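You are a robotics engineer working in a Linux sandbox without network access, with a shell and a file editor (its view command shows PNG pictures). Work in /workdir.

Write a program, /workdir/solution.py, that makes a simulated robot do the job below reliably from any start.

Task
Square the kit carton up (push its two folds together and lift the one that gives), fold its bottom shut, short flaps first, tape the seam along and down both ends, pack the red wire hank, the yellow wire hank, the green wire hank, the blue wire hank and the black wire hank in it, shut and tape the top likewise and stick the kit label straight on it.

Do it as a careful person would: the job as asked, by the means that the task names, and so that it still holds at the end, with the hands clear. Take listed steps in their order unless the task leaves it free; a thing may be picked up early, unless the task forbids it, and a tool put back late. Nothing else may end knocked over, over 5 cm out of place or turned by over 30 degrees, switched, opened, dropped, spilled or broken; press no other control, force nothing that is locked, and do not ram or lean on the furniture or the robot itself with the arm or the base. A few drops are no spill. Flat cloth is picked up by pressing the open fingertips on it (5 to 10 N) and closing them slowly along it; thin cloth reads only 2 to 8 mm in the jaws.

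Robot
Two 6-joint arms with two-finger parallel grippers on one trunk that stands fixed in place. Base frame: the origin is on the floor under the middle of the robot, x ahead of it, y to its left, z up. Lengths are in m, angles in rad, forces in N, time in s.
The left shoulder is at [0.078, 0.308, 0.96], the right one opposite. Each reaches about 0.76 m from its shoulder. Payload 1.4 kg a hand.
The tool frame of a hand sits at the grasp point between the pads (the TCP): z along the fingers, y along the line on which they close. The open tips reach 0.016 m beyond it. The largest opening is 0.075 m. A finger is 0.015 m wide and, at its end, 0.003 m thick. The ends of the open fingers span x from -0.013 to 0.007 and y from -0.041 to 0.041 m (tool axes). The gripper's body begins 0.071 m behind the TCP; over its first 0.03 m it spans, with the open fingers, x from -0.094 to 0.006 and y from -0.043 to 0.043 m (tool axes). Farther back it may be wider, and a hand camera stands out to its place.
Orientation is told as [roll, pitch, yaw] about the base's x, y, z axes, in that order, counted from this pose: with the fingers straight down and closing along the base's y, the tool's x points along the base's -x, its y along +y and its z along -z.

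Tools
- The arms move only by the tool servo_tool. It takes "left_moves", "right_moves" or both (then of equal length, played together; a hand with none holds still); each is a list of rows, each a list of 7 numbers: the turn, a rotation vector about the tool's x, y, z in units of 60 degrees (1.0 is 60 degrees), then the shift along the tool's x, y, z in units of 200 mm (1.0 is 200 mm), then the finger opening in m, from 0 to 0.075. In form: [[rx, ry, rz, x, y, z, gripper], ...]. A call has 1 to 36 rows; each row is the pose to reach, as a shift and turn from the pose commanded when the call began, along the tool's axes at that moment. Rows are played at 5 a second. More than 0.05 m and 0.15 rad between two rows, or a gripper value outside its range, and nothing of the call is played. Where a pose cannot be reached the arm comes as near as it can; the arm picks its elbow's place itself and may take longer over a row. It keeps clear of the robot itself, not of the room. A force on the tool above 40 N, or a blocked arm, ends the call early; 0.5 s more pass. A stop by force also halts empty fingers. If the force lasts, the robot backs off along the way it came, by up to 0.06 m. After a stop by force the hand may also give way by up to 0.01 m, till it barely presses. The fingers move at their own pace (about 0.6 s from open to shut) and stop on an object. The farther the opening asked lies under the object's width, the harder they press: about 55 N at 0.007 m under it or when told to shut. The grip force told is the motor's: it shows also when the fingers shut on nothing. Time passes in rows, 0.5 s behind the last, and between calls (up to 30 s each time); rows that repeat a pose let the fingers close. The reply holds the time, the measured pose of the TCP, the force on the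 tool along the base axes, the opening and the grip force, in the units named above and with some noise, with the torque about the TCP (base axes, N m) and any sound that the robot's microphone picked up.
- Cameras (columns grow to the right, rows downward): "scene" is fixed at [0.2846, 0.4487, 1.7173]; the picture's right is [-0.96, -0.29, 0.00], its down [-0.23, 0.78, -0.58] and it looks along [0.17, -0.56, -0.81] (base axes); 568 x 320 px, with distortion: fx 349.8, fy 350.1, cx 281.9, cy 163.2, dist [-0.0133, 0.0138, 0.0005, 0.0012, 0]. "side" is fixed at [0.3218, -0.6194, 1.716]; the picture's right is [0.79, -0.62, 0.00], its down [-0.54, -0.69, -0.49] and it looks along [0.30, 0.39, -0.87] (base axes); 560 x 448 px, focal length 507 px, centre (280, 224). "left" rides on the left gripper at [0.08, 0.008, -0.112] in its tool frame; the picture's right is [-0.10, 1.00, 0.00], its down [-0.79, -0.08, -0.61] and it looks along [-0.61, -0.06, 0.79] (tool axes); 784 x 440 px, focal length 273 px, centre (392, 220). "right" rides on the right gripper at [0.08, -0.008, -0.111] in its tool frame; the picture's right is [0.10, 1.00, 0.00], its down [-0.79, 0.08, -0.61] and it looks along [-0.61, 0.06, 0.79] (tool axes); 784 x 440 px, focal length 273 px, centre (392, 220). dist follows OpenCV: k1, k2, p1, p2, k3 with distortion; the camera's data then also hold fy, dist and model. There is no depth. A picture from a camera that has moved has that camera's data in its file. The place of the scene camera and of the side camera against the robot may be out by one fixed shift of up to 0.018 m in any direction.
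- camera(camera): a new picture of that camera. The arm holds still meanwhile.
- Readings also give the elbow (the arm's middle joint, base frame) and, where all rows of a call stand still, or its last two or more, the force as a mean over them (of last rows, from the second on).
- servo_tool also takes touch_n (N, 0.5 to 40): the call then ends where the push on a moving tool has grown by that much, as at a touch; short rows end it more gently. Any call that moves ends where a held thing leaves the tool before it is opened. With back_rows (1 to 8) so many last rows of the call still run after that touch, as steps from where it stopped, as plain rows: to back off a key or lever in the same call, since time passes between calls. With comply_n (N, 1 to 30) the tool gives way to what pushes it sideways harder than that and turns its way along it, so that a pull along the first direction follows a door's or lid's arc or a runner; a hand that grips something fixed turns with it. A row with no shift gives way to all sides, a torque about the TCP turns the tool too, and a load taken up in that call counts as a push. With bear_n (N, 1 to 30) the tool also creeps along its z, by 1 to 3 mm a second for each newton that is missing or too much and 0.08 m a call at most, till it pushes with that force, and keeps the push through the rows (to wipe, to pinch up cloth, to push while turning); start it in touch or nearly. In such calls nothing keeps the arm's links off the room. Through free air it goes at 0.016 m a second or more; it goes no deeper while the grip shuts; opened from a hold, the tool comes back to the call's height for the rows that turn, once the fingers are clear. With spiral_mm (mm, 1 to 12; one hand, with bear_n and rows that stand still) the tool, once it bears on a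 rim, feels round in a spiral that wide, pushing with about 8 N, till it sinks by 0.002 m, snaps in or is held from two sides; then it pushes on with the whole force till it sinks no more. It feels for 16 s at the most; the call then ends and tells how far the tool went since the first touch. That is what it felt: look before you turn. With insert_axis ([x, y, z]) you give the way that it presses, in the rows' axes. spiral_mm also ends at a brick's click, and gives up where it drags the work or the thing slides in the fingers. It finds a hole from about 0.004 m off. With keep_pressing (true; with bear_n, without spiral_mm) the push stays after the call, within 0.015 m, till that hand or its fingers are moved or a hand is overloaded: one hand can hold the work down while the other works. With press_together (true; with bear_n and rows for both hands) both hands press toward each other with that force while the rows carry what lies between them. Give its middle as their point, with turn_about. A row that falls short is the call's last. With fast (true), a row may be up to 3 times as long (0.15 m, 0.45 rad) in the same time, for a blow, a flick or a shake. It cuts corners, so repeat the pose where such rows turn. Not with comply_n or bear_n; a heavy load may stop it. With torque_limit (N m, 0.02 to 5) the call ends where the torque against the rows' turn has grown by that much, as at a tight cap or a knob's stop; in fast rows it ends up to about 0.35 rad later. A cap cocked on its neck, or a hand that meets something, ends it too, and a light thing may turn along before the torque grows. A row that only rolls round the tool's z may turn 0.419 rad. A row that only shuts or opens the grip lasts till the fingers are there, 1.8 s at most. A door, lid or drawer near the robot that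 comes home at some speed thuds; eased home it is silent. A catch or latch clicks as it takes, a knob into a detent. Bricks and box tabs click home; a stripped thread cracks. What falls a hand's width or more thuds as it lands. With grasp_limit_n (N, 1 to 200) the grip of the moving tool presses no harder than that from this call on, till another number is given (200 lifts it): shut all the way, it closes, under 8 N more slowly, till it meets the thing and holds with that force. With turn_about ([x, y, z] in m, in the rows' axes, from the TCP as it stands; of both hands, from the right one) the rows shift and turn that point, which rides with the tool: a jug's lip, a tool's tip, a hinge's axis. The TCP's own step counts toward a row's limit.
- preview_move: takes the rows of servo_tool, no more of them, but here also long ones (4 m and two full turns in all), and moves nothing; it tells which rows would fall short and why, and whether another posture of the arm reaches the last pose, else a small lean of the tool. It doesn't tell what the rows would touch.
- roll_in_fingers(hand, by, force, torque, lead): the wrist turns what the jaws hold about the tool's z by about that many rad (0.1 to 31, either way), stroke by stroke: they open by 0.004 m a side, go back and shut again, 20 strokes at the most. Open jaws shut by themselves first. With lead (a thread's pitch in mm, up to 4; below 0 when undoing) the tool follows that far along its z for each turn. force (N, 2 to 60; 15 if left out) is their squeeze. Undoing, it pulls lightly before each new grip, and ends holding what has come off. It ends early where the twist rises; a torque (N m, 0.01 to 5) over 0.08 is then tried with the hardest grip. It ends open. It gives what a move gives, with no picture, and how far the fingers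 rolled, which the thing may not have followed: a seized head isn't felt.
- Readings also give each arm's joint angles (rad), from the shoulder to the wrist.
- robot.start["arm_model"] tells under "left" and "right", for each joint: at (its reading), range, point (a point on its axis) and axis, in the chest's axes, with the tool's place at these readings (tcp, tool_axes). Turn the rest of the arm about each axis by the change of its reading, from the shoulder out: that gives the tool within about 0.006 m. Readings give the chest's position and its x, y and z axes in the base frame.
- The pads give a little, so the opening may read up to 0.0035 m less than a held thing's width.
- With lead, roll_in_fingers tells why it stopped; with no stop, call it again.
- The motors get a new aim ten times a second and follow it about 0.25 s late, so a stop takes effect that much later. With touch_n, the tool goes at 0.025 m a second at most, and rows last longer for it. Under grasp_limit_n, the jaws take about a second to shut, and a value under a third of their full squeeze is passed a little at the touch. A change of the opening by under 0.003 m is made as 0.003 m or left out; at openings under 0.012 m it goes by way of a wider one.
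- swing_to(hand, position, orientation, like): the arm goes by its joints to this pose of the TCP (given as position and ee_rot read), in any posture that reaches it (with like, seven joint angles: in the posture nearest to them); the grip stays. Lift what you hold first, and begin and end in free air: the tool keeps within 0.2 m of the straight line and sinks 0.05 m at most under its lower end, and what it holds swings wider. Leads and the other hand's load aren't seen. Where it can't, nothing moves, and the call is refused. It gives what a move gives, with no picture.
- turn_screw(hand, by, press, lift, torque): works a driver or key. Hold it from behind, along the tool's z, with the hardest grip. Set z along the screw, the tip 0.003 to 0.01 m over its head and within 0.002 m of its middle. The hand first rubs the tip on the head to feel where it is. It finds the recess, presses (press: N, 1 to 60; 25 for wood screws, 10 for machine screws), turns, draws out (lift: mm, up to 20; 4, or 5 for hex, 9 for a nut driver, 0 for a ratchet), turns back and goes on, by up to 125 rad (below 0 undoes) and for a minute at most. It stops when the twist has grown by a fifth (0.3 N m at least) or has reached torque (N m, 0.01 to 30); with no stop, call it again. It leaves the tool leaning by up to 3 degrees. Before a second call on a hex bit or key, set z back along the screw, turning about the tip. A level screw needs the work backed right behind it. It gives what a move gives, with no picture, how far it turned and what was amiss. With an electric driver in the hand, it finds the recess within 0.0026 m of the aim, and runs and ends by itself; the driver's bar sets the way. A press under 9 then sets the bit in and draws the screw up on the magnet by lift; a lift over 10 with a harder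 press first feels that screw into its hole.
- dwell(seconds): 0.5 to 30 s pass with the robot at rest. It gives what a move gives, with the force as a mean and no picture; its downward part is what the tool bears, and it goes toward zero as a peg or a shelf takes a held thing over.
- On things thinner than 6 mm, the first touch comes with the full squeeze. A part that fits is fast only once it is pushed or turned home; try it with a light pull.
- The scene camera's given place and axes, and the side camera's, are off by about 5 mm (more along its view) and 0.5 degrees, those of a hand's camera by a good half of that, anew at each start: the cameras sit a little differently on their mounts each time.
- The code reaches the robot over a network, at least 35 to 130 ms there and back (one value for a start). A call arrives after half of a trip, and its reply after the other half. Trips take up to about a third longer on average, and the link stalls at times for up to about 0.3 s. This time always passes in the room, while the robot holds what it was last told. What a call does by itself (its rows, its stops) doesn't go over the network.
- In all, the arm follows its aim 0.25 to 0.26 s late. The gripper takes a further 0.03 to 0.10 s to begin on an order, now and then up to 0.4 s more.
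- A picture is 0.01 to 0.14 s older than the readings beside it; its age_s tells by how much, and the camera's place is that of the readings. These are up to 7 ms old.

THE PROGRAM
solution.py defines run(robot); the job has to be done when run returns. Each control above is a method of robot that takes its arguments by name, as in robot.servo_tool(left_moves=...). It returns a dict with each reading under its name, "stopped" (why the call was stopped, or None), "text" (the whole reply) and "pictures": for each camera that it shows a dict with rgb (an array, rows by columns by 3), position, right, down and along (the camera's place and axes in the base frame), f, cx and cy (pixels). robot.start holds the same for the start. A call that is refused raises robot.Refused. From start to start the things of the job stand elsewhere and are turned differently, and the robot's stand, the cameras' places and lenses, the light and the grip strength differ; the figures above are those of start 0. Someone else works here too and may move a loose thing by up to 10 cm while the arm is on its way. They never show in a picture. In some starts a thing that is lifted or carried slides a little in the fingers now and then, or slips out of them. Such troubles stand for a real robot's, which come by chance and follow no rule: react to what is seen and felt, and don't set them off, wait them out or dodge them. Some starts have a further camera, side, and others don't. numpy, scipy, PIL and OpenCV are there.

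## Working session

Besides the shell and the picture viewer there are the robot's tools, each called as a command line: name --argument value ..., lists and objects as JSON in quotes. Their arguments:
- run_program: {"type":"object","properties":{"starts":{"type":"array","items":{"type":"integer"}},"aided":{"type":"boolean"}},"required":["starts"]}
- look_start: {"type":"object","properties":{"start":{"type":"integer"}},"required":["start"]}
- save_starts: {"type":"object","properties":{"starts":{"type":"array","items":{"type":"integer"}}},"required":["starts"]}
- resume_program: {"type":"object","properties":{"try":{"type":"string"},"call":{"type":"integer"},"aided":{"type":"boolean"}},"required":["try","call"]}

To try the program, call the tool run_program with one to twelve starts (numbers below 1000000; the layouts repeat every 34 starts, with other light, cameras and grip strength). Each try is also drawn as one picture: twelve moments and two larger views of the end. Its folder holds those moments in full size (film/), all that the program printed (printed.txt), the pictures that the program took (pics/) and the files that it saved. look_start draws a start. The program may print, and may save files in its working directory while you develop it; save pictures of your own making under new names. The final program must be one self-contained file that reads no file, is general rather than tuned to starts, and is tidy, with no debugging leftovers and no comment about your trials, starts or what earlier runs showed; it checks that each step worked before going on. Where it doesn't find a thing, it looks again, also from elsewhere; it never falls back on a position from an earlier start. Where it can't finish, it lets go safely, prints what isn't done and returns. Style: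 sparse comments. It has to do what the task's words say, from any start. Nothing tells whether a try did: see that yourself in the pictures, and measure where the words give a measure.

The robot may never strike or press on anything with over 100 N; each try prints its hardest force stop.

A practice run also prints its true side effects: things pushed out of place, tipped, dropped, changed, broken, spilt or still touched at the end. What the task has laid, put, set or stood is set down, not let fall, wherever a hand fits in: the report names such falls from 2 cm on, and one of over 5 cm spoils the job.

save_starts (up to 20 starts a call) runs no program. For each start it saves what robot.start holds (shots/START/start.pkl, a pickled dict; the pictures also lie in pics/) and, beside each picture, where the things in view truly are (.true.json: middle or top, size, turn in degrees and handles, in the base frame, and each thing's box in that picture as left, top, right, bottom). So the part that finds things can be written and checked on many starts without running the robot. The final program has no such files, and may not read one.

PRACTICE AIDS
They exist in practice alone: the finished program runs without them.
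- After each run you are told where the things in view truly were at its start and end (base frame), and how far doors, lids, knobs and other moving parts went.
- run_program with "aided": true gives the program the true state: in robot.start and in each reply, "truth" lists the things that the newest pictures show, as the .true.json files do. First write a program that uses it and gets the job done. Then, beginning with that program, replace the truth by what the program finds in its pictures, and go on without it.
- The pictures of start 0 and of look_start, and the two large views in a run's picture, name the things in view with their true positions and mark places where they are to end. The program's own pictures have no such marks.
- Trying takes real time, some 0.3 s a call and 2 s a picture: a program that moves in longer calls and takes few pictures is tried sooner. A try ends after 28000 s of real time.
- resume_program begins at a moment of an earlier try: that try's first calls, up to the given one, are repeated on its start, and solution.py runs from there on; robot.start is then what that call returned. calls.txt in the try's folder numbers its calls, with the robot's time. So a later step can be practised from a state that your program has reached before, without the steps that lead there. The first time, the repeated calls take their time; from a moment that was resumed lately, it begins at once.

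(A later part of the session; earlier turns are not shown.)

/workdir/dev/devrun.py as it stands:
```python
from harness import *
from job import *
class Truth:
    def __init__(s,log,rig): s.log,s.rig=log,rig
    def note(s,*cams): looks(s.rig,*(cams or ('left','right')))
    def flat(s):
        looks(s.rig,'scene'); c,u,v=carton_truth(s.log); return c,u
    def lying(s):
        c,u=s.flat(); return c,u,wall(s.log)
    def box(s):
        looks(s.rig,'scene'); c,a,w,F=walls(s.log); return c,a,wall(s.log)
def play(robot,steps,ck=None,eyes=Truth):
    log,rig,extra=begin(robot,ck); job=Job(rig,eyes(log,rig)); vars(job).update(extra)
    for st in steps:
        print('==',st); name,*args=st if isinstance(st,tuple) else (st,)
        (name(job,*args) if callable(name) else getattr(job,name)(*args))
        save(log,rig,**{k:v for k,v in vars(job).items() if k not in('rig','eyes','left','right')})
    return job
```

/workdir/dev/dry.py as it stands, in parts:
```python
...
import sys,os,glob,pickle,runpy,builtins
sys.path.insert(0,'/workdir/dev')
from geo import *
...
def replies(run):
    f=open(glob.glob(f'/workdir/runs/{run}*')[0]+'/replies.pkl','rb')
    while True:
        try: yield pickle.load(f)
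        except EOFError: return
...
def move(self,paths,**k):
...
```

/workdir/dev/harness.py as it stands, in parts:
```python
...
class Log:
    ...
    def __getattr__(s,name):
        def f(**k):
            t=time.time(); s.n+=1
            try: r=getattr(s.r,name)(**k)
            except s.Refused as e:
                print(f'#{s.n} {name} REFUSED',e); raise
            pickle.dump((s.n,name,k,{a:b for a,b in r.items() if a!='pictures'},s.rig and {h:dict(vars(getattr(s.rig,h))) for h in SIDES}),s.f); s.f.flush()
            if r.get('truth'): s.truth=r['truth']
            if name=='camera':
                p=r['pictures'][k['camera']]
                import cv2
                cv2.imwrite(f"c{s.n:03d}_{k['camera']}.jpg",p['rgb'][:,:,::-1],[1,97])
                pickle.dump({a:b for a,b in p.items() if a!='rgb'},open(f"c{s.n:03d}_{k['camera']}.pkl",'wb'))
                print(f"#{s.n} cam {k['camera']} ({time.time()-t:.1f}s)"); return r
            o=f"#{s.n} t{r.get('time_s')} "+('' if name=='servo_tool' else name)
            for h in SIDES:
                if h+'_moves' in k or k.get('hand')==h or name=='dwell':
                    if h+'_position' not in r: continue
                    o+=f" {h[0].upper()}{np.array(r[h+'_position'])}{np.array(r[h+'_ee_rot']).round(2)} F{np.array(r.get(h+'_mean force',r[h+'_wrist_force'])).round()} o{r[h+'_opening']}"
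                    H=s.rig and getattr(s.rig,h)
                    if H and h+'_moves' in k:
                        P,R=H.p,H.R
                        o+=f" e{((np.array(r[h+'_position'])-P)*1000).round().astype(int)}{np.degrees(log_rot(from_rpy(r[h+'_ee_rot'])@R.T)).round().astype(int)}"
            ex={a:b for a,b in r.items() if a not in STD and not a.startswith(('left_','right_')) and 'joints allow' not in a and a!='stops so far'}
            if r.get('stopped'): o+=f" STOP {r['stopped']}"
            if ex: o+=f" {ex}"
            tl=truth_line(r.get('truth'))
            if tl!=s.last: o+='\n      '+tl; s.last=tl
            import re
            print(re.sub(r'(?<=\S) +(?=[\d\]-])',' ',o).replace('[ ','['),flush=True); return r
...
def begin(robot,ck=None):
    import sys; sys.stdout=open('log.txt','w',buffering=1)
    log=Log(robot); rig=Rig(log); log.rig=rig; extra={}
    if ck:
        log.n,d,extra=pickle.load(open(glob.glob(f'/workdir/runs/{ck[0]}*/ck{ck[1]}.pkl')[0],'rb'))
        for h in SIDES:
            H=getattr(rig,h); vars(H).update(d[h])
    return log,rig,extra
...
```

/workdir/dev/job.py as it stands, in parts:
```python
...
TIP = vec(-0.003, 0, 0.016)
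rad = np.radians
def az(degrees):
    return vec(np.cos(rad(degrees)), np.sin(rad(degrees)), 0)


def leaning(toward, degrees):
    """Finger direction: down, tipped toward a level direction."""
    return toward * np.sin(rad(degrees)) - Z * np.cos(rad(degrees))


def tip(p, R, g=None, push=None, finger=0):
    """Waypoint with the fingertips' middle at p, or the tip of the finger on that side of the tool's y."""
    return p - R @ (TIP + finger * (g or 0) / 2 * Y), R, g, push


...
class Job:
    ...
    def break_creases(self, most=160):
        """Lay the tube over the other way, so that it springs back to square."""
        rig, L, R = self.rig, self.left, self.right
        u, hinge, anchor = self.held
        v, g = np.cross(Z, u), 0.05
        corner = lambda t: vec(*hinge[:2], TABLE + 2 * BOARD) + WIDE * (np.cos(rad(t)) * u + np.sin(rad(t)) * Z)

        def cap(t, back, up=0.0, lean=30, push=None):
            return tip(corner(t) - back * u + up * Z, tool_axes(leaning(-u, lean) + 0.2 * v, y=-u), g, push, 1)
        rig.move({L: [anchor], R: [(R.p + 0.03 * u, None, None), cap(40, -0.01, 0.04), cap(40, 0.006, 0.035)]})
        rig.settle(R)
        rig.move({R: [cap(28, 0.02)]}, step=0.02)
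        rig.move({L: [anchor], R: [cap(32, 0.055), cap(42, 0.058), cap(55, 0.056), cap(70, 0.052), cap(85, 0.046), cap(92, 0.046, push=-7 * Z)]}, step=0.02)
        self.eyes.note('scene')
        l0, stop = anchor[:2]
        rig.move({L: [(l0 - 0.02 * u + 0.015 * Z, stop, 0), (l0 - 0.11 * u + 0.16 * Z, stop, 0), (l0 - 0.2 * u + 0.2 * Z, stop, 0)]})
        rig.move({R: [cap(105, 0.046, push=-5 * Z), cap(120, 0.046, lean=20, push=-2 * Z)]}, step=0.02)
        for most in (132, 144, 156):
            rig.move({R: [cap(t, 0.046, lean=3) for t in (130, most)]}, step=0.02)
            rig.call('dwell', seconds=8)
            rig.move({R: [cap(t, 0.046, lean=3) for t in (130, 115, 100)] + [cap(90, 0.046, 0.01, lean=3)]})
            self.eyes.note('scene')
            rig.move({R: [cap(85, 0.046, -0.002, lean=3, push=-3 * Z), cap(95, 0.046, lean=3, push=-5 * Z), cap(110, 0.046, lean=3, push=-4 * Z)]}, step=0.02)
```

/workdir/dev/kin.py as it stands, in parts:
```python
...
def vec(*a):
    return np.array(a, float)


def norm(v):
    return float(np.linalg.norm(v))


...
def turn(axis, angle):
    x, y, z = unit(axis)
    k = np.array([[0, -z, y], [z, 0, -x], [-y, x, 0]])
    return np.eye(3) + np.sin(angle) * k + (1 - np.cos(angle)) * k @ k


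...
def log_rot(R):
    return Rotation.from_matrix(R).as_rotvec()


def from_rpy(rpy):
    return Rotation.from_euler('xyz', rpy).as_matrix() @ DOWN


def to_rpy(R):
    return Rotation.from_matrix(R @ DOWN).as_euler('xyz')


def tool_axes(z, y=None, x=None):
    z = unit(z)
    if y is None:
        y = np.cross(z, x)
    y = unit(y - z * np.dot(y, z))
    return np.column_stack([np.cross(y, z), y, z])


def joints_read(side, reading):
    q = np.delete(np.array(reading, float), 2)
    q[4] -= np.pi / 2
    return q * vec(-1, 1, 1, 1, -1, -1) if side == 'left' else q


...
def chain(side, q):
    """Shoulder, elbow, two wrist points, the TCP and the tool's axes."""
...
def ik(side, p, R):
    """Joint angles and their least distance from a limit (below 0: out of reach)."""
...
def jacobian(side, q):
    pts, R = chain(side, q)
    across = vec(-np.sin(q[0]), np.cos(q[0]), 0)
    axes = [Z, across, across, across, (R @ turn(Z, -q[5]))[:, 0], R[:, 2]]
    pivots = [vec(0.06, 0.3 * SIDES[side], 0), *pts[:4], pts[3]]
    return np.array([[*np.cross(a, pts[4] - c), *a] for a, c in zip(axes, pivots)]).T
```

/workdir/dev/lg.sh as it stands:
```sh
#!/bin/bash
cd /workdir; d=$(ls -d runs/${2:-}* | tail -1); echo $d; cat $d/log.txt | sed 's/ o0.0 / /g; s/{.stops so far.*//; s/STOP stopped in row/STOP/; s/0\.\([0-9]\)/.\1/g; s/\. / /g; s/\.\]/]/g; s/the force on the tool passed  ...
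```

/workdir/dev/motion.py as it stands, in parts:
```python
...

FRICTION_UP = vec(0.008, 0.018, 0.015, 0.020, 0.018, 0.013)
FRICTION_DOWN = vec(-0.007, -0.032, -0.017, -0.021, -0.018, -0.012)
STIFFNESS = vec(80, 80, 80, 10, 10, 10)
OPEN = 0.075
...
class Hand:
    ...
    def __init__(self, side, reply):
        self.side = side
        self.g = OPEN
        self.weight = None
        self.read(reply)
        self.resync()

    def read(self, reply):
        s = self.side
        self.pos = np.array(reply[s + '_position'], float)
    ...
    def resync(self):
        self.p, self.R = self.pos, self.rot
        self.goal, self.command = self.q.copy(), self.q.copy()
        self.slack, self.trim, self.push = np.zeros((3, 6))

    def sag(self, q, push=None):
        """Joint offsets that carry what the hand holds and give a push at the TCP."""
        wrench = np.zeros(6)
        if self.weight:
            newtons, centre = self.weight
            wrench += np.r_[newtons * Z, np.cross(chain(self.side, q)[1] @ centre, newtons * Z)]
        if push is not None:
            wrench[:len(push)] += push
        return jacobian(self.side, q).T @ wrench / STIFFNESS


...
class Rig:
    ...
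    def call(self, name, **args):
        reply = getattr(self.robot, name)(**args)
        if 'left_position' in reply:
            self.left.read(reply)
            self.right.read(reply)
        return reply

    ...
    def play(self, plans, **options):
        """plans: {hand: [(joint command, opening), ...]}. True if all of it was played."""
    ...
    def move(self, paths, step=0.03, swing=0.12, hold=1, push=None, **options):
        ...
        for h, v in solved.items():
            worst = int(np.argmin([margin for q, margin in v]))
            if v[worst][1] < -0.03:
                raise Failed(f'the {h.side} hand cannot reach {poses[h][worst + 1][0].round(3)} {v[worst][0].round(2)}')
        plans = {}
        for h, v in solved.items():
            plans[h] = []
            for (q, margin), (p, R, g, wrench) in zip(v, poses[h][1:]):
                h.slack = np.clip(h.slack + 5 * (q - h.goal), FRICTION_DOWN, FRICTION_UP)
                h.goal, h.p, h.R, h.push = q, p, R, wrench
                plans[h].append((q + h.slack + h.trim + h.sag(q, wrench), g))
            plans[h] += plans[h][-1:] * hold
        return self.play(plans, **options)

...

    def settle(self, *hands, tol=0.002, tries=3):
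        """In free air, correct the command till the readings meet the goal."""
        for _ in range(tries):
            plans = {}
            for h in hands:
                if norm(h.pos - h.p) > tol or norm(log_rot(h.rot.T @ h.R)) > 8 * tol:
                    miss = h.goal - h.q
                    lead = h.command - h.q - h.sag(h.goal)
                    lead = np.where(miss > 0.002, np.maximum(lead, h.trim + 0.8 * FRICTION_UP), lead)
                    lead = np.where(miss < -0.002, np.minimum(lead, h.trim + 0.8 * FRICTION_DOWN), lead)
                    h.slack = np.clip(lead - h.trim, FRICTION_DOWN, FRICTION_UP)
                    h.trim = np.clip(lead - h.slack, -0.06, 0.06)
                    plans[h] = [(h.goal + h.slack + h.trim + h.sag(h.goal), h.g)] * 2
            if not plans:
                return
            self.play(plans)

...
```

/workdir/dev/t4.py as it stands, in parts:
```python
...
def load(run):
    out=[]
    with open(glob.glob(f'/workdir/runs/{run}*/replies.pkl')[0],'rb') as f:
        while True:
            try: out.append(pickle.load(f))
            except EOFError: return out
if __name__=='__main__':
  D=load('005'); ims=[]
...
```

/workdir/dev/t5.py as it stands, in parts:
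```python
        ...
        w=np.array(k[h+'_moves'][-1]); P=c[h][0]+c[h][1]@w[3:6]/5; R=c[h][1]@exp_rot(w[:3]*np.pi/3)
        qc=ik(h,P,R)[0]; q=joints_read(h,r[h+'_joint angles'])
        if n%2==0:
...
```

```bash
cd /workdir; dev/lg.sh
```

```text
runs/039_start20
== break_creases
#17 t26.3  L[.477 -.053 .76 ][-.4 -.17 .22] F[-9 10 8] e[0 1 0][0 0 0] R[.522 -.377 .867][.52 -.22 .12] F[12 -5 -2] o.0499 e[-2 7 -6][1 2 0]
      C[.498, -.15, .742] yaw-82.0 tilt0 LW=27 RW=27
#18 t27.3  R[.524 -.381 .87 ][.51 -.24 .13] F[1 0 -4] o.0499 e[0 4 -3][0 1 0]
#19 t28.4  R[.525 -.385 .877][.5 -.26 .12] F[11 -5 -1] o.0499 e[1 -1 4][0 -1 0]
#20 t29.4  R[.529 -.387 .884][.49 -.28 .13] F[2 -0 1] o.0499 e[5 -2 11][-1 -2 0]
#21 t3.9  R[.53 -.387 .829][.5 -.26 .13] F[0 1 4] o.0499 e[5 0 15][0 -2 0]
#22 t34.1  L[.478 -.053 .76 ][-.4 -.17 .22] F[-8 9 8] e[0 1 0][0 0 0] R[.508 -.247 .89 ][.48 -.25 .12] F[13 -7 5] o.0527 e[2 -14 2][-2 -2 0]
      C[.501, -.151, .743] yaw-81.0 tilt1 LW=85 RW=85
#23 cam scene (1.5s)
#24 t37.6  L[.454 .144 .961][-.43 -.19 .22] F[10 -4 1] e[0 -1 1][-1 -1 0]
      C[.488, -.064, .742] yaw-82.0 tilt0 FBF=1 LW=32 RW=32
#25 t39.2  R[.495 -.163 .881][.35 -.22 .14] F[13 2 -0] o.0499 e[-1 5 7][1 -1 1]
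#26 t4.9  R[.497 -.135 .883][.08 -.24 .13] F[-5 -2 1] o.0499 e[5 7 18][2 -2 1]
      C[.488, -.064, .742] yaw-82.0 tilt0 LW=32 RW=32
#27 t49.5 dwell L[.453 .144 .961][-.43 -.18 .22] F[9 -2 1] R[.497 -.135 .882][.08 -.24 .13] F[-7 -3 0] o.0499
#28 t51.5  R[.507 -.235 .924][.07 -.23 .11] F[8 0 -2] o.0499 e[3 -1 13][1 -2 0]
#29 cam scene (1.0s)
#30 t53.5  R[.495 -.183 .896][.06 -.2 .14] F[2 -0 4] o.0499 e[-2 4 4][1 0 1]
      C[.488, -.064, .742] yaw-82.0 tilt0 FBF=1 LW=32 RW=32
#31 t55.3  R[.493 -.116 .862][.08 -.24 .13] F[1 -0 4] o.0499 e[3 6 19][2 -2 1]
#32 t63.9 dwell L[.451 .144 .962][-.43 -.18 .22] F[7 -2 1] R[.492 -.116 .861][.08 -.23 .13] F[-0 -1 3] o.0499
#33 t66.2  R[.507 -.235 .92 ][.08 -.22 .11] F[1 1 -4] o.0499 e[3 -1 10][1 -1 0]
      C[.488, -.064, .742] yaw-82.0 tilt0 LW=32 RW=32
#34 cam scene (1.0s)
#35 t68.1  R[.495 -.183 .898][.06 -.2 .13] F[1 -0 4] o.0499 e[-3 4 6][1 0 1]
      C[.488, -.064, .742] yaw-82.0 tilt0 FBF=1 LW=32 RW=32
#36 t7.3  R[.492 -.102 .838][.08 -.24 .13] F[0 0 3] o.0499 e[4 6 21][2 -2 1]
      C[.488, -.063, .742] yaw-82.0 tilt0 FBF=1 LW=30 RW=30
#37 t79.0 dwell L[.451 .144 .962][-.43 -.18 .22] F[6 -2 0] R[.492 -.102 .837][.08 -.24 .13] F[2 -0 4] o.0499
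      C[.488, -.063, .742] yaw-82.0 tilt0 FBF=1 FTF=0 LW=30
#38 t81.6  R[.507 -.237 .921][.08 -.22 .11] F[3 -0 -4] o.0499 e[3 -2 10][1 -1 0]
      C[.488, -.063, .742] yaw-82.0 tilt0 LW=30 RW=30
#39 cam scene (1.2s)
#40 t83.5  R[.495 -.184 .897][.06 -.2 .13] F[-1 -1 4] o.0499 e[-3 3 5][1 0 1]
      C[.488, -.063, .742] yaw-82.0 tilt0 FBF=1 LW=30 RW=30
CHECKPOINT 40
```

```bash
cd /workdir; cat > dev/jq.py <<'E'
import sys,pickle,glob; sys.path.insert(0,'/workdir/dev')
from harness import *
def replies(run):
    f=open(glob.glob(f'/workdir/runs/{run}*')[0]+'/replies.pkl','rb')
    while True:
        try: yield pickle.load(f)
        except EOFError: return
if __name__=='__main__':
  side=sys.argv[2]; rs=list(replies(sys.argv[1])); a,b=map(int,sys.argv[3].split('-'))
  I=lambda v:str((np.array(v)*1000).round().astype(int))
  for r,nx in zip(rs,rs[1:]):
    n,name,k,rep,H=r
    if a<=n<=b and side+'_moves' in k:
        h=H[side]; cmd=nx[4][side]['command']; q=ik(side,np.array(rep[side+'_position']),from_rpy(rep[side+'_ee_rot']))[0]; qr=joints_read(side,rep[side+'_joint angles'])
        print(n,'goal',I(h['goal']),'q-goal',I(q-h['goal']),'cmd-q',I(cmd-q),'trim',I(h['trim']),'ik-read',I(q-qr))
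E
python dev/jq.py 039 right 17-40
```

```text
17 goal [-328 1139  559 1466 -558 -522] q-goal [13 16 -1 10  1 11] cmd-q [ -5 -48  16 -29   2   2] trim [0 0 0 0 0 0] ik-read [ 1  3 -6  3  0  0]
18 goal [-328 1139  559 1466 -558 -522] q-goal [  7  11 -11   8   1   4] cmd-q [-13 -59  26 -37   1 -13] trim [  0 -16   1  -8   0   0] ik-read [-1  3 -4  3  0  0]
19 goal [-328 1139  559 1466 -558 -522] q-goal [ -1 -12   5  -5   1   2] cmd-q [-12 -47  21 -33   1 -16] trim [ -6 -27  11 -16   0  -1] ik-read [ 0 -2  5 -2  2  1]
20 goal [-328 1139  559 1466 -558 -522] q-goal [ -1  -9 -30   6  -1  -1] cmd-q [-11  -4  28  -6   2 -14] trim [ -6 -27  11 -16   0  -4] ik-read [-1  1 -3  2  0  1]
21 goal [-331 1186  706 1295 -555 -526] q-goal [  1 -38   8  -7  -4  -3] cmd-q [-14  29  19 -30  20 -13] trim [ -6 -27  11 -16   0  -4] ik-read [ 1 -2  4 -2  0  1]
22 goal [ -28  782 1168 1051 -540 -171] q-goal [-20 -18  13 -13  27 -20] cmd-q [ 22  -4  35 -33  46  15] trim [ -6 -27  11 -16   0  -4] ik-read [ 1 -1  0  0  0  0]
25 goal [ 169  732 1269  914 -332   49] q-goal [  8 -18   6  -1 -11  -6] cmd-q [ -6 -30  27 -35  40  12] trim [ -6 -27  11 -16   0  -4] ik-read [ 0  0  1 -1 -1 -1]
26 goal [ 328  774 1196  968  -10  202] q-goal [  4 -38  -3 -10 -20  -5] cmd-q [ -2  29  13 -27  38  14] trim [ -6 -27  11 -16   0  -4] ik-read [ 0  0 -1  2  0  0]
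28 goal [ 127  710 1123 1111  -50    4] q-goal [-10 -23 -10   1 -21   2] cmd-q [ -3 -35   5   3   3 -18] trim [ -6 -27  11 -16   0  -4] ik-read [-1 -2  2 -1  0  1]
30 goal [ 231  726 1169 1045  -30  106] q-goal [  7 -13   7   1 -12  -6] cmd-q [ -5  26  32 -36  34  14] trim [ -6 -27  11 -16   0  -4] ik-read [ 0  1  1 -1  0 -1]
31 goal [ 368  813 1216  909   -2  241] q-goal [  4 -40  -3  -1 -20  -6] cmd-q [ -2  31  29 -36  38  15] trim [ -6 -27  11 -16   0  -4] ik-read [ 0  0  2 -3 -1 -2]
33 goal [ 127  710 1123 1111  -50    4] q-goal [-11 -16 -10   1 -23   1] cmd-q [ -2 -43   5   2   5 -17] trim [ -6 -27  11 -16   0  -4] ik-read [ 1 -1  2 -2  0  1]
35 goal [ 231  726 1169 1045  -30  106] q-goal [  6 -19   9   3 -13  -3] cmd-q [ -4  31  31 -38  34  12] trim [ -6 -27  11 -16   0  -4] ik-read [ 0 -2  1  1 -1  0]
36 goal [ 398  858 1238  842    4  270] q-goal [  3 -41  -7   5 -15  -6] cmd-q [ -1  32  34 -42  33  15] trim [ -6 -27  11 -16   0  -4] ik-read [ 0  0  1  0 -1  0]
38 goal [ 127  710 1123 1111  -50    4] q-goal [-14 -19  -8   1 -24  -2] cmd-q [  1 -40   3   3   6 -14] trim [ -6 -27  11 -16   0  -4] ik-read [ 0 -2  2 -2  0  0]
```

```bash
cd /workdir; cat > solution.py <<'E'
import sys; sys.path.insert(0,'/workdir/dev')
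from devrun import *
def run(robot):
    log,rig,_=begin(robot); rng=np.random.default_rng(1)
    import time; print(time.time())
    def pose(h):
        s=SIDES[h.side]
        while True:
            p=vec(rng.uniform(.3,.58),s*rng.uniform(.16,.42),rng.uniform(.92,1.02))
            R=tool_axes(vec(rng.uniform(-.1,.9),-s*rng.uniform(-.2,.8),-1),y=az(90+rng.uniform(-60,60)))
            if ik(h.side,p,R)[1]>0.1: return p,R,None
    for i in range(16):
        try:
            rig.move({h:[pose(h)] for h in (rig.left,rig.right)})
            for k in range(2):
                rig.move({h:[(h.p+rng.normal(size=3)*(0.015,0.004)[k],None,None)] for h in (rig.left,rig.right)})
        except Failed as e: print(e)
    print(time.time())
E
python dev/dry.py s 20 | tail -3
```

```text
dry run ok
```

run_program --starts '[20,3,7,14]' --aided true

```text
start 20: the program ran to its end; ended at 78 s after 48 calls; force stops 0; side effects: none; picture: runs/040_start20/film.png
truly, at the start (base frame, m): kit carton middle [0.497, -0.132, 0.742], turned -83.0 degrees; wire hank middle [0.654, -0.028, 0.753], turned -131.0 degrees; kit carton inside top [0.458, -0.137, 0.813], turned -83.0 degrees; wire hank middle [0.385, 0.316, 0.753], turned -86.0 degrees; wire hank middle [0.45, 0.219, 0.753], turned 1.0 degrees; wire hank middle [0.305, -0.012, 0.753], turned -104.0 degrees; wire hank middle [0.444, 0.095, 0.753], turned 32.0 degrees; kit label middle [0.598, 0.134, 0.815], turned -96.0 degrees; kit carton left bottom flap middle [0.416, -0.112, 0.748], turned to 0.0 degrees (shut 90.0, open 0.0); kit carton front bottom flap middle [0.416, -0.142, 0.742], turned to 0.0 degrees (shut 90.0, open 0.0); kit carton back bottom flap middle [0.434, -0.281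, 0.751], turned to 0.0 degrees (shut 90.0, open 0.0); kit carton left wall middle [0.493, -0.102, 0.748], turned to 2.0 degrees (shut 90.0, open 0.0); kit carton right bottom flap middle [0.442, -0.31, 0.744], turned to -0.0 degrees (shut 90.0, open 0.0); kit carton back wall middle [0.515, -0.27, 0.751], turned to 178.0 degrees (shut 90.0, open 0.0); kit carton right wall middle [0.518, -0.3, 0.744], turned to 2.0 degrees (shut 90.0, open 0.0); kit carton left top flap middle [0.57, -0.092, 0.748], turned to 0.0 degrees (shut 90.0, open 0.0)
truly, at the end (base frame, m): kit carton middle [0.497, -0.132, 0.742], turned -83.0 degrees; wire hank middle [0.654, -0.028, 0.753], turned -131.0 degrees; kit carton inside top [0.458, -0.137, 0.813], turned -83.0 degrees; wire hank middle [0.385, 0.316, 0.753], turned -86.0 degrees; wire hank middle [0.45, 0.219, 0.753], turned 1.0 degrees; wire hank middle [0.305, -0.012, 0.753], turned -104.0 degrees; wire hank middle [0.444, 0.095, 0.753], turned 32.0 degrees; kit label middle [0.598, 0.134, 0.815], turned -96.0 degrees; kit carton back bottom flap middle [0.434, -0.281, 0.751], turned to 0.0 degrees (shut 90.0, open 0.0); kit carton right bottom flap middle [0.442, -0.31, 0.744], turned to -0.0 degrees (shut 90.0, open 0.0); kit carton back wall middle [0.515, -0.27, 0.751], turned to 178.0 degrees (shut 90.0, open 0.0); kit carton front bottom flap middle [0.416, -0.142, 0.742], turned to 0.0 degrees (shut 90.0, open 0.0); kit carton left bottom flap middle [0.416, -0.112, 0.748], turned to 0.0 degrees (shut 90.0, open 0.0); kit carton right wall middle [0.518, -0.3, 0.744], turned to 2.0 degrees (shut 90.0, open 0.0); kit carton left wall middle [0.493, -0.102, 0.748], turned to 2.0 degrees (shut 90.0, open 0.0); kit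 carton back top flap middle [0.595, -0.26, 0.751], turned to 0.0 degrees (shut 90.0, open 0.0)
truly, parts that move: kit carton left bottom flap turns from 90 (shut) to 0 (open) degrees: 0 at the start, 0 to 0 on the way, 0 at the end; kit carton front bottom flap turns from 90 (shut) to 0 (open) degrees: 0 at the start, 0 to 0 on the way, 0 at the end; kit carton back bottom flap turns from 90 (shut) to 0 (open) degrees: 0 at the start, 0 to 0 on the way, 0 at the end; kit carton left wall turns from 90 (shut) to 0 (open) degrees: 2 at the start, 2 to 2 on the way, 2 at the end; kit carton right bottom flap turns from 90 (shut) to 0 (open) degrees: -0 at the start, -0 to -0 on the way, -0 at the end; kit carton back wall turns from 90 (shut) to 0 (open) degrees: 178 at the start, 178 to 178 on the way, 178 at the end; kit carton right wall turns from 90 (shut) to 0 (open) degrees: 2 at the start, 2 to 2 on the way, 2 at the end; kit carton left top flap turns from 90 (shut) to 0 (open) degrees: 0 at the start, 0 to 0 on the way, 0 at the end

start 3: the program ran to its end; ended at 77 s after 48 calls; force stops 0; side effects: none; picture: runs/040_start3/film.png
truly, at the start (base frame, m): kit carton middle [0.485, -0.277, 0.742], turned -57.0 degrees; wire hank middle [0.402, -0.073, 0.753], turned -22.0 degrees; kit carton inside top [0.452, -0.298, 0.813], turned -57.0 degrees; wire hank middle [0.43, 0.107, 0.753], turned -36.0 degrees; wire hank middle [0.642, 0.151, 0.753], turned 54.0 degrees; wire hank middle [0.525, 0.229, 0.753], turned 86.0 degrees; wire hank middle [0.505, 0.007, 0.753], turned 0.0 degrees; kit label middle [0.631, -0.012, 0.815], turned -65.0 degrees; kit carton left bottom flap middle [0.404, -0.294, 0.748], turned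 to 0.0 degrees (shut 90.0, open 0.0); kit carton left wall middle [0.469, -0.252, 0.748], turned to 2.0 degrees (shut 90.0, open 0.0); kit carton front bottom flap middle [0.417, -0.321, 0.742], turned to 0.0 degrees (shut 90.0, open 0.0); kit carton left top flap middle [0.533, -0.209, 0.748], turned to 0.0 degrees (shut 90.0, open 0.0); kit carton front top flap middle [0.553, -0.232, 0.742], turned to 0.0 degrees (shut 90.0, open 0.0); kit carton back bottom flap middle [0.494, -0.438, 0.751], turned to 0.0 degrees (shut 90.0, open 0.0); kit carton back wall middle [0.562, -0.394, 0.751], turned to 178.0 degrees (shut 90.0, open 0.0); kit carton back top flap middle [0.63, -0.349, 0.751], turned to 0.0 degrees (shut 90.0, open 0.0)
truly, at the end (base frame, m): kit carton middle [0.485, -0.277, 0.742], turned -57.0 degrees; wire hank middle [0.402, -0.073, 0.753], turned -22.0 degrees; kit carton inside top [0.452, -0.298, 0.813], turned -57.0 degrees; wire hank middle [0.43, 0.107, 0.753], turned -36.0 degrees; wire hank middle [0.642, 0.151, 0.753], turned 54.0 degrees; wire hank middle [0.525, 0.229, 0.753], turned 86.0 degrees; wire hank middle [0.505, 0.007, 0.753], turned 0.0 degrees; kit label middle [0.631, -0.012, 0.815], turned -65.0 degrees; kit carton left bottom flap middle [0.404, -0.294, 0.748], turned to 0.0 degrees (shut 90.0, open 0.0); kit carton left wall middle [0.469, -0.252, 0.748], turned to 2.0 degrees (shut 90.0, open 0.0); kit carton front bottom flap middle [0.417, -0.321, 0.742], turned to 0.0 degrees (shut 90.0, open 0.0); kit carton left top flap middle [0.533, -0.209, 0.748], turned to 0.0 degrees (shut 90.0, open 0.0); kit carton front top flap middle [0.553, -0.232, 0.742], turned to 0.0 degrees (shut 90.0, open 0.0); kit carton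 back bottom flap middle [0.494, -0.438, 0.751], turned to 0.0 degrees (shut 90.0, open 0.0); kit carton back wall middle [0.562, -0.394, 0.751], turned to 178.0 degrees (shut 90.0, open 0.0); kit carton back top flap middle [0.63, -0.349, 0.751], turned to 0.0 degrees (shut 90.0, open 0.0)
truly, parts that move: kit carton left bottom flap turns from 90 (shut) to 0 (open) degrees: 0 at the start, 0 to 0 on the way, 0 at the end; kit carton left wall turns from 90 (shut) to 0 (open) degrees: 2 at the start, 2 to 2 on the way, 2 at the end; kit carton front bottom flap turns from 90 (shut) to 0 (open) degrees: 0 at the start, 0 to 0 on the way, 0 at the end; kit carton left top flap turns from 90 (shut) to 0 (open) degrees: 0 at the start, 0 to 0 on the way, 0 at the end; kit carton front top flap turns from 90 (shut) to 0 (open) degrees: 0 at the start, 0 to 0 on the way, 0 at the end; kit carton back bottom flap turns from 90 (shut) to 0 (open) degrees: 0 at the start, 0 to 0 on the way, 0 at the end; kit carton back wall turns from 90 (shut) to 0 (open) degrees: 178 at the start, 178 to 178 on the way, 178 at the end; kit carton back top flap turns from 90 (shut) to 0 (open) degrees: 0 at the start, 0 to 0 on the way, 0 at the end

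start 7: the program ran to its end; ended at 78 s after 48 calls; force stops 0; side effects: none; picture: runs/040_start7/film.png
truly, at the start (base frame, m): kit carton middle [0.431, -0.15, 0.742], turned -88.0 degrees; wire hank middle [0.631, 0.073, 0.753], turned -67.0 degrees; kit carton inside top [0.391, -0.151, 0.813], turned -88.0 degrees; wire hank middle [0.365, 0.142, 0.753], turned 63.0 degrees; wire hank middle [0.417, 0.228, 0.753], turned 92.0 degrees; wire hank middle [0.385, 0.046, 0.753], turned 164.0 degrees; wire hank middle [0.515, 0.112, 0.753], turned -99.0 degrees; kit label middle [0.54, 0.245, 0.815], turned -77.0 degrees; kit carton left bottom flap middle [0.353, -0.123, 0.748], turned to 0.0 degrees (shut 90.0, open 0.0); kit carton front bottom flap middle [0.35, -0.153, 0.742], turned to 0.0 degrees (shut 90.0, open 0.0); kit carton left wall middle [0.43, -0.12, 0.748], turned to 2.0 degrees (shut 90.0, open 0.0); kit carton back bottom flap middle [0.355, -0.293, 0.751], turned to 0.0 degrees (shut 90.0, open 0.0); kit carton back wall middle [0.436, -0.29, 0.751], turned to 178.0 degrees (shut 90.0, open 0.0); kit carton left top flap middle [0.507, -0.117, 0.748], turned to 0.0 degrees (shut 90.0, open 0.0); kit carton front top flap middle [0.512, -0.147, 0.742], turned to 0.0 degrees (shut 90.0, open 0.0); kit carton back top flap middle [0.517, -0.287, 0.751], turned to 0.0 degrees (shut 90.0, open 0.0)
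truly, at the end (base frame, m): kit carton middle [0.431, -0.15, 0.742], turned -88.0 degrees; wire hank middle [0.631, 0.073, 0.753], turned -67.0 degrees; kit carton inside top [0.391, -0.151, 0.813], turned -88.0 degrees; wire hank middle [0.365, 0.142, 0.753], turned 63.0 degrees; wire hank middle [0.417, 0.228, 0.753], turned 92.0 degrees; wire hank middle [0.385, 0.046, 0.753], turned 164.0 degrees; wire hank middle [0.515, 0.112, 0.753], turned -99.0 degrees; kit label middle [0.54, 0.245, 0.815], turned -77.0 degrees; kit carton back wall middle [0.436, -0.29, 0.751], turned to 178.0 degrees (shut 90.0, open 0.0); kit carton back bottom flap middle [0.355, -0.293, 0.751], turned to 0.0 degrees (shut 90.0, open 0.0); kit carton back top flap middle [0.517, -0.287, 0.751], turned to 0.0 degrees (shut 90.0, open 0.0); kit carton front bottom flap middle [0.35, -0.153, 0.742], turned to 0.0 degrees (shut 90.0, open 0.0); kit carton left wall middle [0.43, -0.12, 0.748], turned to 2.0 degrees (shut 90.0, open 0.0); kit carton left bottom flap middle [0.353, -0.123, 0.748], turned to 0.0 degrees (shut 90.0, open 0.0); kit carton front top flap middle [0.512, -0.147, 0.742], turned to 0.0 degrees (shut 90.0, open 0.0); kit carton left top flap middle [0.507, -0.117, 0.748], turned to 0.0 degrees (shut 90.0, open 0.0)
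truly, parts that move: kit carton left bottom flap turns from 90 (shut) to 0 (open) degrees: 0 at the start, 0 to 0 on the way, 0 at the end; kit carton front bottom flap turns from 90 (shut) to 0 (open) degrees: 0 at the start, 0 to 0 on the way, 0 at the end; kit carton left wall turns from 90 (shut) to 0 (open) degrees: 2 at the start, 2 to 2 on the way, 2 at the end; kit carton back bottom flap turns from 90 (shut) to 0 (open) degrees: 0 at the start, 0 to 0 on the way, 0 at the end; kit carton back wall turns from 90 (shut) to 0 (open) degrees: 178 at the start, 178 to 178 on the way, 178 at the end; kit carton left top flap turns from 90 (shut) to 0 (open) degrees: 0 at the start, 0 to 0 on the way, 0 at the end; kit carton front top flap turns from 90 (shut) to 0 (open) degrees: 0 at the start, 0 to 0 on the way, 0 at the end; kit carton back top flap turns from 90 (shut) to 0 (open) degrees: 0 at the start, 0 to 0 on the way, 0 at the end

start 14: the program ran to its end; ended at 77 s after 48 calls; force stops 0; side effects: none; picture: runs/040_start14/film.png
truly, at the start (base frame, m): kit carton middle [0.451, -0.356, 0.742], turned -129.0 degrees; wire hank middle [0.446, -0.122, 0.753], turned -72.0 degrees; kit carton inside top [0.42, -0.332, 0.813], turned -129.0 degrees; wire hank middle [0.479, 0.029, 0.753], turned 24.0 degrees; wire hank middle [0.481, 0.12, 0.753], turned 78.0 degrees; wire hank middle [0.348, 0.091, 0.753], turned -44.0 degrees; wire hank middle [0.301, -0.005, 0.753], turned -103.0 degrees; kit label middle [0.595, 0.06, 0.815], turned -81.0 degrees; kit carton left bottom flap middle [0.41, -0.285, 0.748], turned to 0.0 degrees (shut 90.0, open 0.0); kit carton front bottom flap middle [0.388, -0.306, 0.742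], turned to 0.0 degrees (shut 90.0, open 0.0); kit carton left wall middle [0.47, -0.333, 0.748], turned to 2.0 degrees (shut 90.0, open 0.0); kit carton back bottom flap middle [0.301, -0.415, 0.751], turned to 0.0 degrees (shut 90.0, open 0.0); kit carton right bottom flap middle [0.285, -0.441, 0.744], turned to -0.0 degrees (shut 90.0, open 0.0); kit carton back wall middle [0.364, -0.466, 0.751], turned to 178.0 degrees (shut 90.0, open 0.0); tote middle [0.468, 0.597, 0.782], turned -90.0 degrees; kit carton left top flap middle [0.531, -0.381, 0.748], turned to 0.0 degrees (shut 90.0, open 0.0)
truly, at the end (base frame, m): kit carton middle [0.451, -0.356, 0.742], turned -129.0 degrees; wire hank middle [0.446, -0.122, 0.753], turned -72.0 degrees; kit carton inside top [0.42, -0.332, 0.813], turned -129.0 degrees; wire hank middle [0.479, 0.029, 0.753], turned 24.0 degrees; wire hank middle [0.481, 0.12, 0.753], turned 78.0 degrees; wire hank middle [0.348, 0.091, 0.753], turned -44.0 degrees; wire hank middle [0.301, -0.005, 0.753], turned -103.0 degrees; kit label middle [0.595, 0.06, 0.815], turned -81.0 degrees; kit carton left bottom flap middle [0.41, -0.285, 0.748], turned to 0.0 degrees (shut 90.0, open 0.0); kit carton front bottom flap middle [0.388, -0.306, 0.742], turned to 0.0 degrees (shut 90.0, open 0.0); kit carton left wall middle [0.47, -0.333, 0.748], turned to 2.0 degrees (shut 90.0, open 0.0); kit carton left top flap middle [0.531, -0.381, 0.748], turned to 0.0 degrees (shut 90.0, open 0.0); kit carton front top flap middle [0.515, -0.407, 0.742], turned to 0.0 degrees (shut 90.0, open 0.0); kit carton back bottom flap middle [0.301, -0.415, 0.751], turned to 0.0 degrees (shut 90.0, open 0.0); kit carton back wall middle [0.364, -0.466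, 0.751], turned to 178.0 degrees (shut 90.0, open 0.0); kit carton right bottom flap middle [0.285, -0.441, 0.744], turned to -0.0 degrees (shut 90.0, open 0.0)
truly, parts that move: kit carton left bottom flap turns from 90 (shut) to 0 (open) degrees: 0 at the start, 0 to 0 on the way, 0 at the end; kit carton front bottom flap turns from 90 (shut) to 0 (open) degrees: 0 at the start, 0 to 0 on the way, 0 at the end; kit carton left wall turns from 90 (shut) to 0 (open) degrees: 2 at the start, 2 to 2 on the way, 2 at the end; kit carton back bottom flap turns from 90 (shut) to 0 (open) degrees: 0 at the start, 0 to 0 on the way, 0 at the end; kit carton right bottom flap turns from 90 (shut) to 0 (open) degrees: -0 at the start, -0 to -0 on the way, -0 at the end; kit carton back wall turns from 90 (shut) to 0 (open) degrees: 178 at the start, 178 to 178 on the way, 178 at the end; kit carton left top flap turns from 90 (shut) to 0 (open) degrees: 0 at the start, 0 to 0 on the way, 0 at the end; kit carton right wall turns from 90 (shut) to 0 (open) degrees: 2 at the start, 2 to 2 on the way, 2 at the end
```

```bash
cd /workdir; for d in runs/040*; do head -1 $d/log.txt; tail -1 $d/log.txt; done; cat > dev/fit.py <<'E'
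import sys; sys.path.insert(0,'/workdir/dev')
from jq import *
import matplotlib
E
cat > dev/fit.py <<'E'
import sys; sys.path.insert(0,'/workdir/dev')
from jq import *
def levers(side,q):
    pts,R=chain(side,q); J=jacobian(side,q)
    # gravity torque of a unit mass at the hand's middle, at the elbow
    c=pts[3]+R@vec(0.01,0,0.06); w=np.r_[Z,np.cross(c-pts[4],Z)]
    return J.T@w
D={}
for run in ['040_start20','040_start3','040_start7','040_start14']:
    rs=list(replies(run))
    for side in SIDES:
        prev=None; rows=[]
        for r,nx in zip(rs,rs[1:]):
            n,name,k,rep,H=r; cmd=nx[4][side]['command']; q=joints_read(side,rep[side+'_joint angles'])
            if prev is not None: rows.append((q-prev,cmd-q,levers(side,q),q,H[side]['slack']))
            prev=q
        D[run,side]=[np.array(a) for a in zip(*rows)]
for j in range(6):
    print('joint',j)
    for key,(dq,lag,g,q,sl) in D.items():
        m=(np.abs(dq[:,j])>0.012)&(np.sign(dq[:,j])==np.sign(sl[:,j])); s=np.sign(dq[m,j]); G=g[m,j]; y=lag[m,j]*1000
        A=np.c_[np.ones(m.sum()),s]; c0=np.linalg.lstsq(A,y,rcond=None)[0]; r0=(y-A@c0).std()
        A=np.c_[np.ones(m.sum()),s,G,s*abs(G)]; c=np.linalg.lstsq(A,y,rcond=None)[0]
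        print(' ',key[0][9:],key[1][0],m.sum(),c0.round(0),round(r0,1),'|',c.round(0),round((y-A@c).std(),1),G.mean().round(2),G.std().round(2))
E
python dev/fit.py
```

```text
1798363706.0476403
1798363793.9128764
1798363704.5636454
1798363793.1142895
1798363707.7082882
1798363791.602508
1798363703.885668
1798363789.4618416
joint 0
  20 l 27 [1. 6.] 2.2 | [1. 6. 0. 0.] 2.2 0.0 0.0
  20 r 29 [-0.  6.] 2.7 | [-0.  6.  0.  0.] 2.7 0.0 0.0
  3 l 27 [0. 5.] 3.0 | [0. 5. 0. 0.] 3.0 0.0 0.0
  3 r 28 [1. 5.] 2.0 | [1. 5. 0. 0.] 2.0 0.0 0.0
  7 l 30 [1. 5.] 2.8 | [1. 5. 0. 0.] 2.8 0.0 0.0
  7 r 27 [-0.  8.] 2.3 | [-0.  8.  0.  0.] 2.3 0.0 0.0
  14 l 28 [0. 7.] 3.2 | [0. 7. 0. 0.] 3.2 0.0 0.0
  14 r 28 [-2.  6.] 3.4 | [-2.  6.  0.  0.] 3.4 0.0 0.0
joint 1
  20 l 35 [-0. 22.] 8.9 | [ 4. -7. 24. 96.] 3.6 -0.32 0.09
  20 r 25 [ 0. 24.] 7.7 | [ 3. -6. 15. 93.] 3.9 -0.33 0.08
  3 l 34 [ 0. 18.] 5.7 | [-1. -2.  4. 64.] 2.9 -0.32 0.09
  3 r 28 [-1. 21.] 7.6 | [ 9. -7. 35. 89.] 3.9 -0.33 0.08
  7 l 34 [ 0. 21.] 6.2 | [ 3.  2. 16. 61.] 4.0 -0.32 0.09
  7 r 28 [ 0. 24.] 6.8 | [ 4. -6. 20. 92.] 2.8 -0.33 0.08
  14 l 35 [ 2. 21.] 6.5 | [-4.  2. -9. 58.] 4.6 -0.32 0.09
  14 r 30 [-0. 22.] 8.2 | [ 3. -4. 16. 81.] 6.1 -0.33 0.08
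joint 2
  20 l 38 [-4. 19.] 5.3 | [ 1. 17. 17.  8.] 5.2 -0.29 0.02
  20 r 36 [-5. 21.] 6.0 | [ 21. -21.  96. 154.] 4.9 -0.27 0.03
  3 l 40 [-3. 18.] 5.4 | [21.  9. 85. 35.] 5.1 -0.29 0.02
  3 r 42 [-4. 18.] 6.3 | [ 9. -6. 46. 87.] 6.0 -0.27 0.02
  7 l 37 [-4. 17.] 8.6 | [ 14. -41.  69. 207.] 7.3 -0.29 0.02
  7 r 39 [-6. 19.] 6.6 | [-16.   8. -35.  39.] 6.4 -0.27 0.03
  14 l 36 [-7. 23.] 9.1 | [-32.  41. -92. -68.] 8.8 -0.29 0.02
  14 r 35 [-4. 18.] 10.8 | [ 32. -33. 130. 184.] 10.2 -0.28 0.03
joint 3
  20 l 33 [-0. 28.] 4.9 | [ 1. 27. 33. -0.] 4.8 -0.04 0.02
  20 r 34 [ 2. 22.] 5.6 | [  1.  18. -37. 127.] 5.0 -0.03 0.03
  3 l 37 [-1. 24.] 4.8 | [  -6.   25. -136.    8.] 3.7 -0.04 0.02
  3 r 33 [ 0. 24.] 5.2 | [  0.  20. -25.  95.] 4.8 -0.03 0.03
  7 l 35 [ 1. 23.] 6.8 | [  -4.   20. -119.   91.] 6.0 -0.04 0.02
  7 r 40 [-0. 21.] 5.1 | [ 1. 18. 24. 87.] 4.8 -0.03 0.03
  14 l 39 [-1. 22.] 6.1 | [ -3.  22. -45.  10.] 6.0 -0.04 0.02
  14 r 33 [ 1. 22.] 6.3 | [  2.  19.  -6. 118.] 5.8 -0.03 0.03
joint 4
  20 l 21 [ 2. 19.] 3.4 | [  0.  19. 118. -42.] 2.9 0.01 0.02
  20 r 18 [-2. 18.] 2.8 | [-1. 17. 16. 91.] 2.6 -0.01 0.01
  3 l 23 [ 0. 18.] 3.2 | [-1. 16. 92. 78.] 2.7 0.01 0.02
  3 r 19 [ 1. 19.] 2.6 | [  1.  18. -54.  90.] 2.4 -0.01 0.01
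  7 l 24 [ 1. 19.] 3.4 | [-0. 17. 62. 60.] 3.1 0.01 0.02
  7 r 18 [-1. 19.] 2.9 | [ 0. 18. 26. 70.] 2.8 -0.01 0.01
  14 l 22 [-0. 19.] 3.9 | [ -2.  18. 156.  -2.] 3.2 0.01 0.02
  14 r 20 [-2. 17.] 2.6 | [ -1.  18.  29. -58.] 2.6 -0.01 0.01
joint 5
  20 l 29 [ 2. 16.] 3.3 | [   2.   16.  263. -219.] 3.3 -0.0 0.0
  20 r 31 [-2. 17.] 3.8 | [  -1.   18. -205. -158.] 3.8 0.0 0.0
  3 l 28 [ 0. 18.] 3.7 | [  -0.   19. -454.  -75.] 3.6 -0.0 0.0
  3 r 31 [ 0. 17.] 4.1 | [   0.   15. -279.  707.] 3.9 0.0 0.0
  7 l 30 [ 1. 16.] 3.9 | [   0.   16. -313.  110.] 3.8 -0.0 0.0
  7 r 30 [-2. 19.] 3.9 | [ -2.  18.  72. 401.] 3.9 0.0 0.0
  14 l 28 [ 1. 17.] 4.7 | [  -0.   18. -675. -539.] 4.3 -0.0 0.0
  14 r 29 [-1. 16.] 3.4 | [ -1.  15. 165. 221.] 3.4 0.0 0.0
```

```bash
cd /workdir; python - <<'E'
s=open('dev/motion.py').read()
s=s.replace("""FRICTION_UP = vec(0.008, 0.018, 0.015, 0.020, 0.018, 0.013)
FRICTION_DOWN = vec(-0.007, -0.032, -0.017, -0.021, -0.018, -0.012)
""","""DRY_FRICTION = vec(0.006, -0.004, 0.019, 0.020, 0.0175, 0.017)
LOAD_FRICTION = vec(0, 0.08, 0, 0.09, 0.07, 0)
BIAS = vec(0, -0.001, -0.004, 0, 0, 0)
""")
s=s.replace("""        self.read(reply)
        self.resync()

    def read""","""        self.read(reply)
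        self.resync()
        self.exact = True

    def read""")
s=s.replace("""        self.slack, self.trim, self.push = np.zeros((3, 6))
""","""        self.slack, self.push = np.zeros((2, 6))
        self.exact = False

    def friction(self, q):
        \"\"\"How far each joint stays behind its command.\"\"\"
        middle = chain(self.side, q)[1] @ vec(-0.034, 0, -0.106)
        levers = jacobian(self.side, q).T @ np.r_[Z, np.cross(middle, Z)]
        return DRY_FRICTION + LOAD_FRICTION * np.abs(levers) * (1.2 if self.weight else 1)
""")
s=s.replace("return jacobian(self.side, q).T @ wrench / STIFFNESS","return jacobian(self.side, q).T @ wrench / STIFFNESS + BIAS")
s=s.replace("""                h.slack = np.clip(h.slack + 5 * (q - h.goal), FRICTION_DOWN, FRICTION_UP)
""","""                friction = h.friction(q)
                h.slack = np.clip(h.slack + 6 * (q - h.goal), -friction, friction)
""").replace("q + h.slack + h.trim + h.sag(q, wrench)","q + h.slack + h.sag(q, wrench)")
a=s.index("    def settle"); 
s=s[:a]+'''    def settle(self, *hands, tol=0.003, tries=2):
        """In free air, correct the command till the readings meet the goal."""
        for h in hands:
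            if not h.exact:
                self.swing(h, h.p, h.R)
        for _ in range(tries):
            plans = {}
            for h in hands:
                if norm(h.pos - h.p) > tol or norm(log_rot(h.rot.T @ h.R)) > 8 * tol:
                    miss, friction = h.goal - h.q, 0.9 * h.friction(h.goal)
                    lag = h.command - h.q - h.sag(h.goal)
                    h.slack = np.where(miss > 0.003, np.maximum(lag, friction), np.where(miss < -0.003, np.minimum(lag, -friction), h.slack))
                    plans[h] = [(h.goal + h.slack + h.sag(h.goal), h.g)] * 2
            if not plans:
                return
            self.play(plans)

    def swing(self, hand, p, R):
        reply = self.call('swing_to', hand=hand.side, position=[float(v) for v in p], orientation=to_rpy(R).tolist())
        hand.resync()
        if not reply['stopped']:
            hand.p, hand.R, hand.exact = np.array(p, float), R, True
            hand.goal = hand.command = ik(hand.side, hand.p, R)[0]
'''
open('dev/motion.py','w').write(s)
s=open('dev/harness.py').read()
s=s.replace("H=getattr(rig,h); vars(H).update(d[h])","H=getattr(rig,h); vars(H).update({'exact':False,**d[h]})")
open('dev/harness.py','w').write(s)
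E
```

```text
(no output)
```

```bash
cd /workdir; python - <<'E'
s=open('dev/job.py').read()
a=s.index("        rig.move({L: [anchor], R: [(R.p + 0.03")
s=s[:a]+"""        l0, stop = anchor[:2]
        fold = l0 + stop @ TIP
        stop = turn(v, -rad(14)) @ stop
        rig.move({L: [tip(fold, stop, 0, -5 * Z)], R: [(R.p + 0.03 * u, None, None), cap(40, -0.01, 0.04), cap(40, 0.006, 0.035)]})
        rig.settle(R)
        rig.move({R: [cap(28, 0.02)]}, step=0.02)
        rig.move({R: [cap(32, 0.055), cap(42, 0.058), cap(55, 0.056), cap(70, 0.052), cap(85, 0.046, push=-2 * u),
                      cap(97, 0.044, push=-2 * u - 5 * Z), cap(99, 0.044, push=-13 * Z)]}, step=0.02)
        rig.move({L: [tip(fold - 0.02 * u + 0.015 * Z, stop), tip(fold - 0.1 * u + 0.16 * Z, stop), tip(fold - 0.2 * u + 0.2 * Z, stop)]})
        rig.move({R: [cap(110, 0.044, lean=25, push=-9 * Z), cap(120, 0.044, lean=15, push=-6 * Z)]}, step=0.02)
        for most in (132, 144, 156):
            rig.move({R: [cap(t, 0.044, lean=3, push=-3 * Z) for t in (130, most)]}, step=0.02)
            rig.call('dwell', seconds=8)
            rig.move({R: [cap(t, 0.044, lean=3, push=-4 * Z) for t in (130, 115, 100, 90, 80)] + [cap(75, 0.044, 0.02, lean=3)]})
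            self.eyes.note('scene')
            rig.move({R: [cap(80, 0.044, -0.002, lean=3, push=-3 * Z), cap(95, 0.044, lean=3, push=-10 * Z), cap(110, 0.044, lean=3, push=-8 * Z)]}, step=0.02)
"""
open('dev/job.py','w').write(s)
E
python dev/dry.py 036 16; python - <<'E'
import sys; sys.path.insert(0,'/workdir/dev')
from job import *
u=-Y; v=np.cross(Z,u); print(turn(v,-rad(14))@leaning(u,23), leaning(u,37))
E
```

```text
dry run ok
[ 0.         -0.60181502 -0.79863551] [-0.         -0.60181502 -0.79863551]
```

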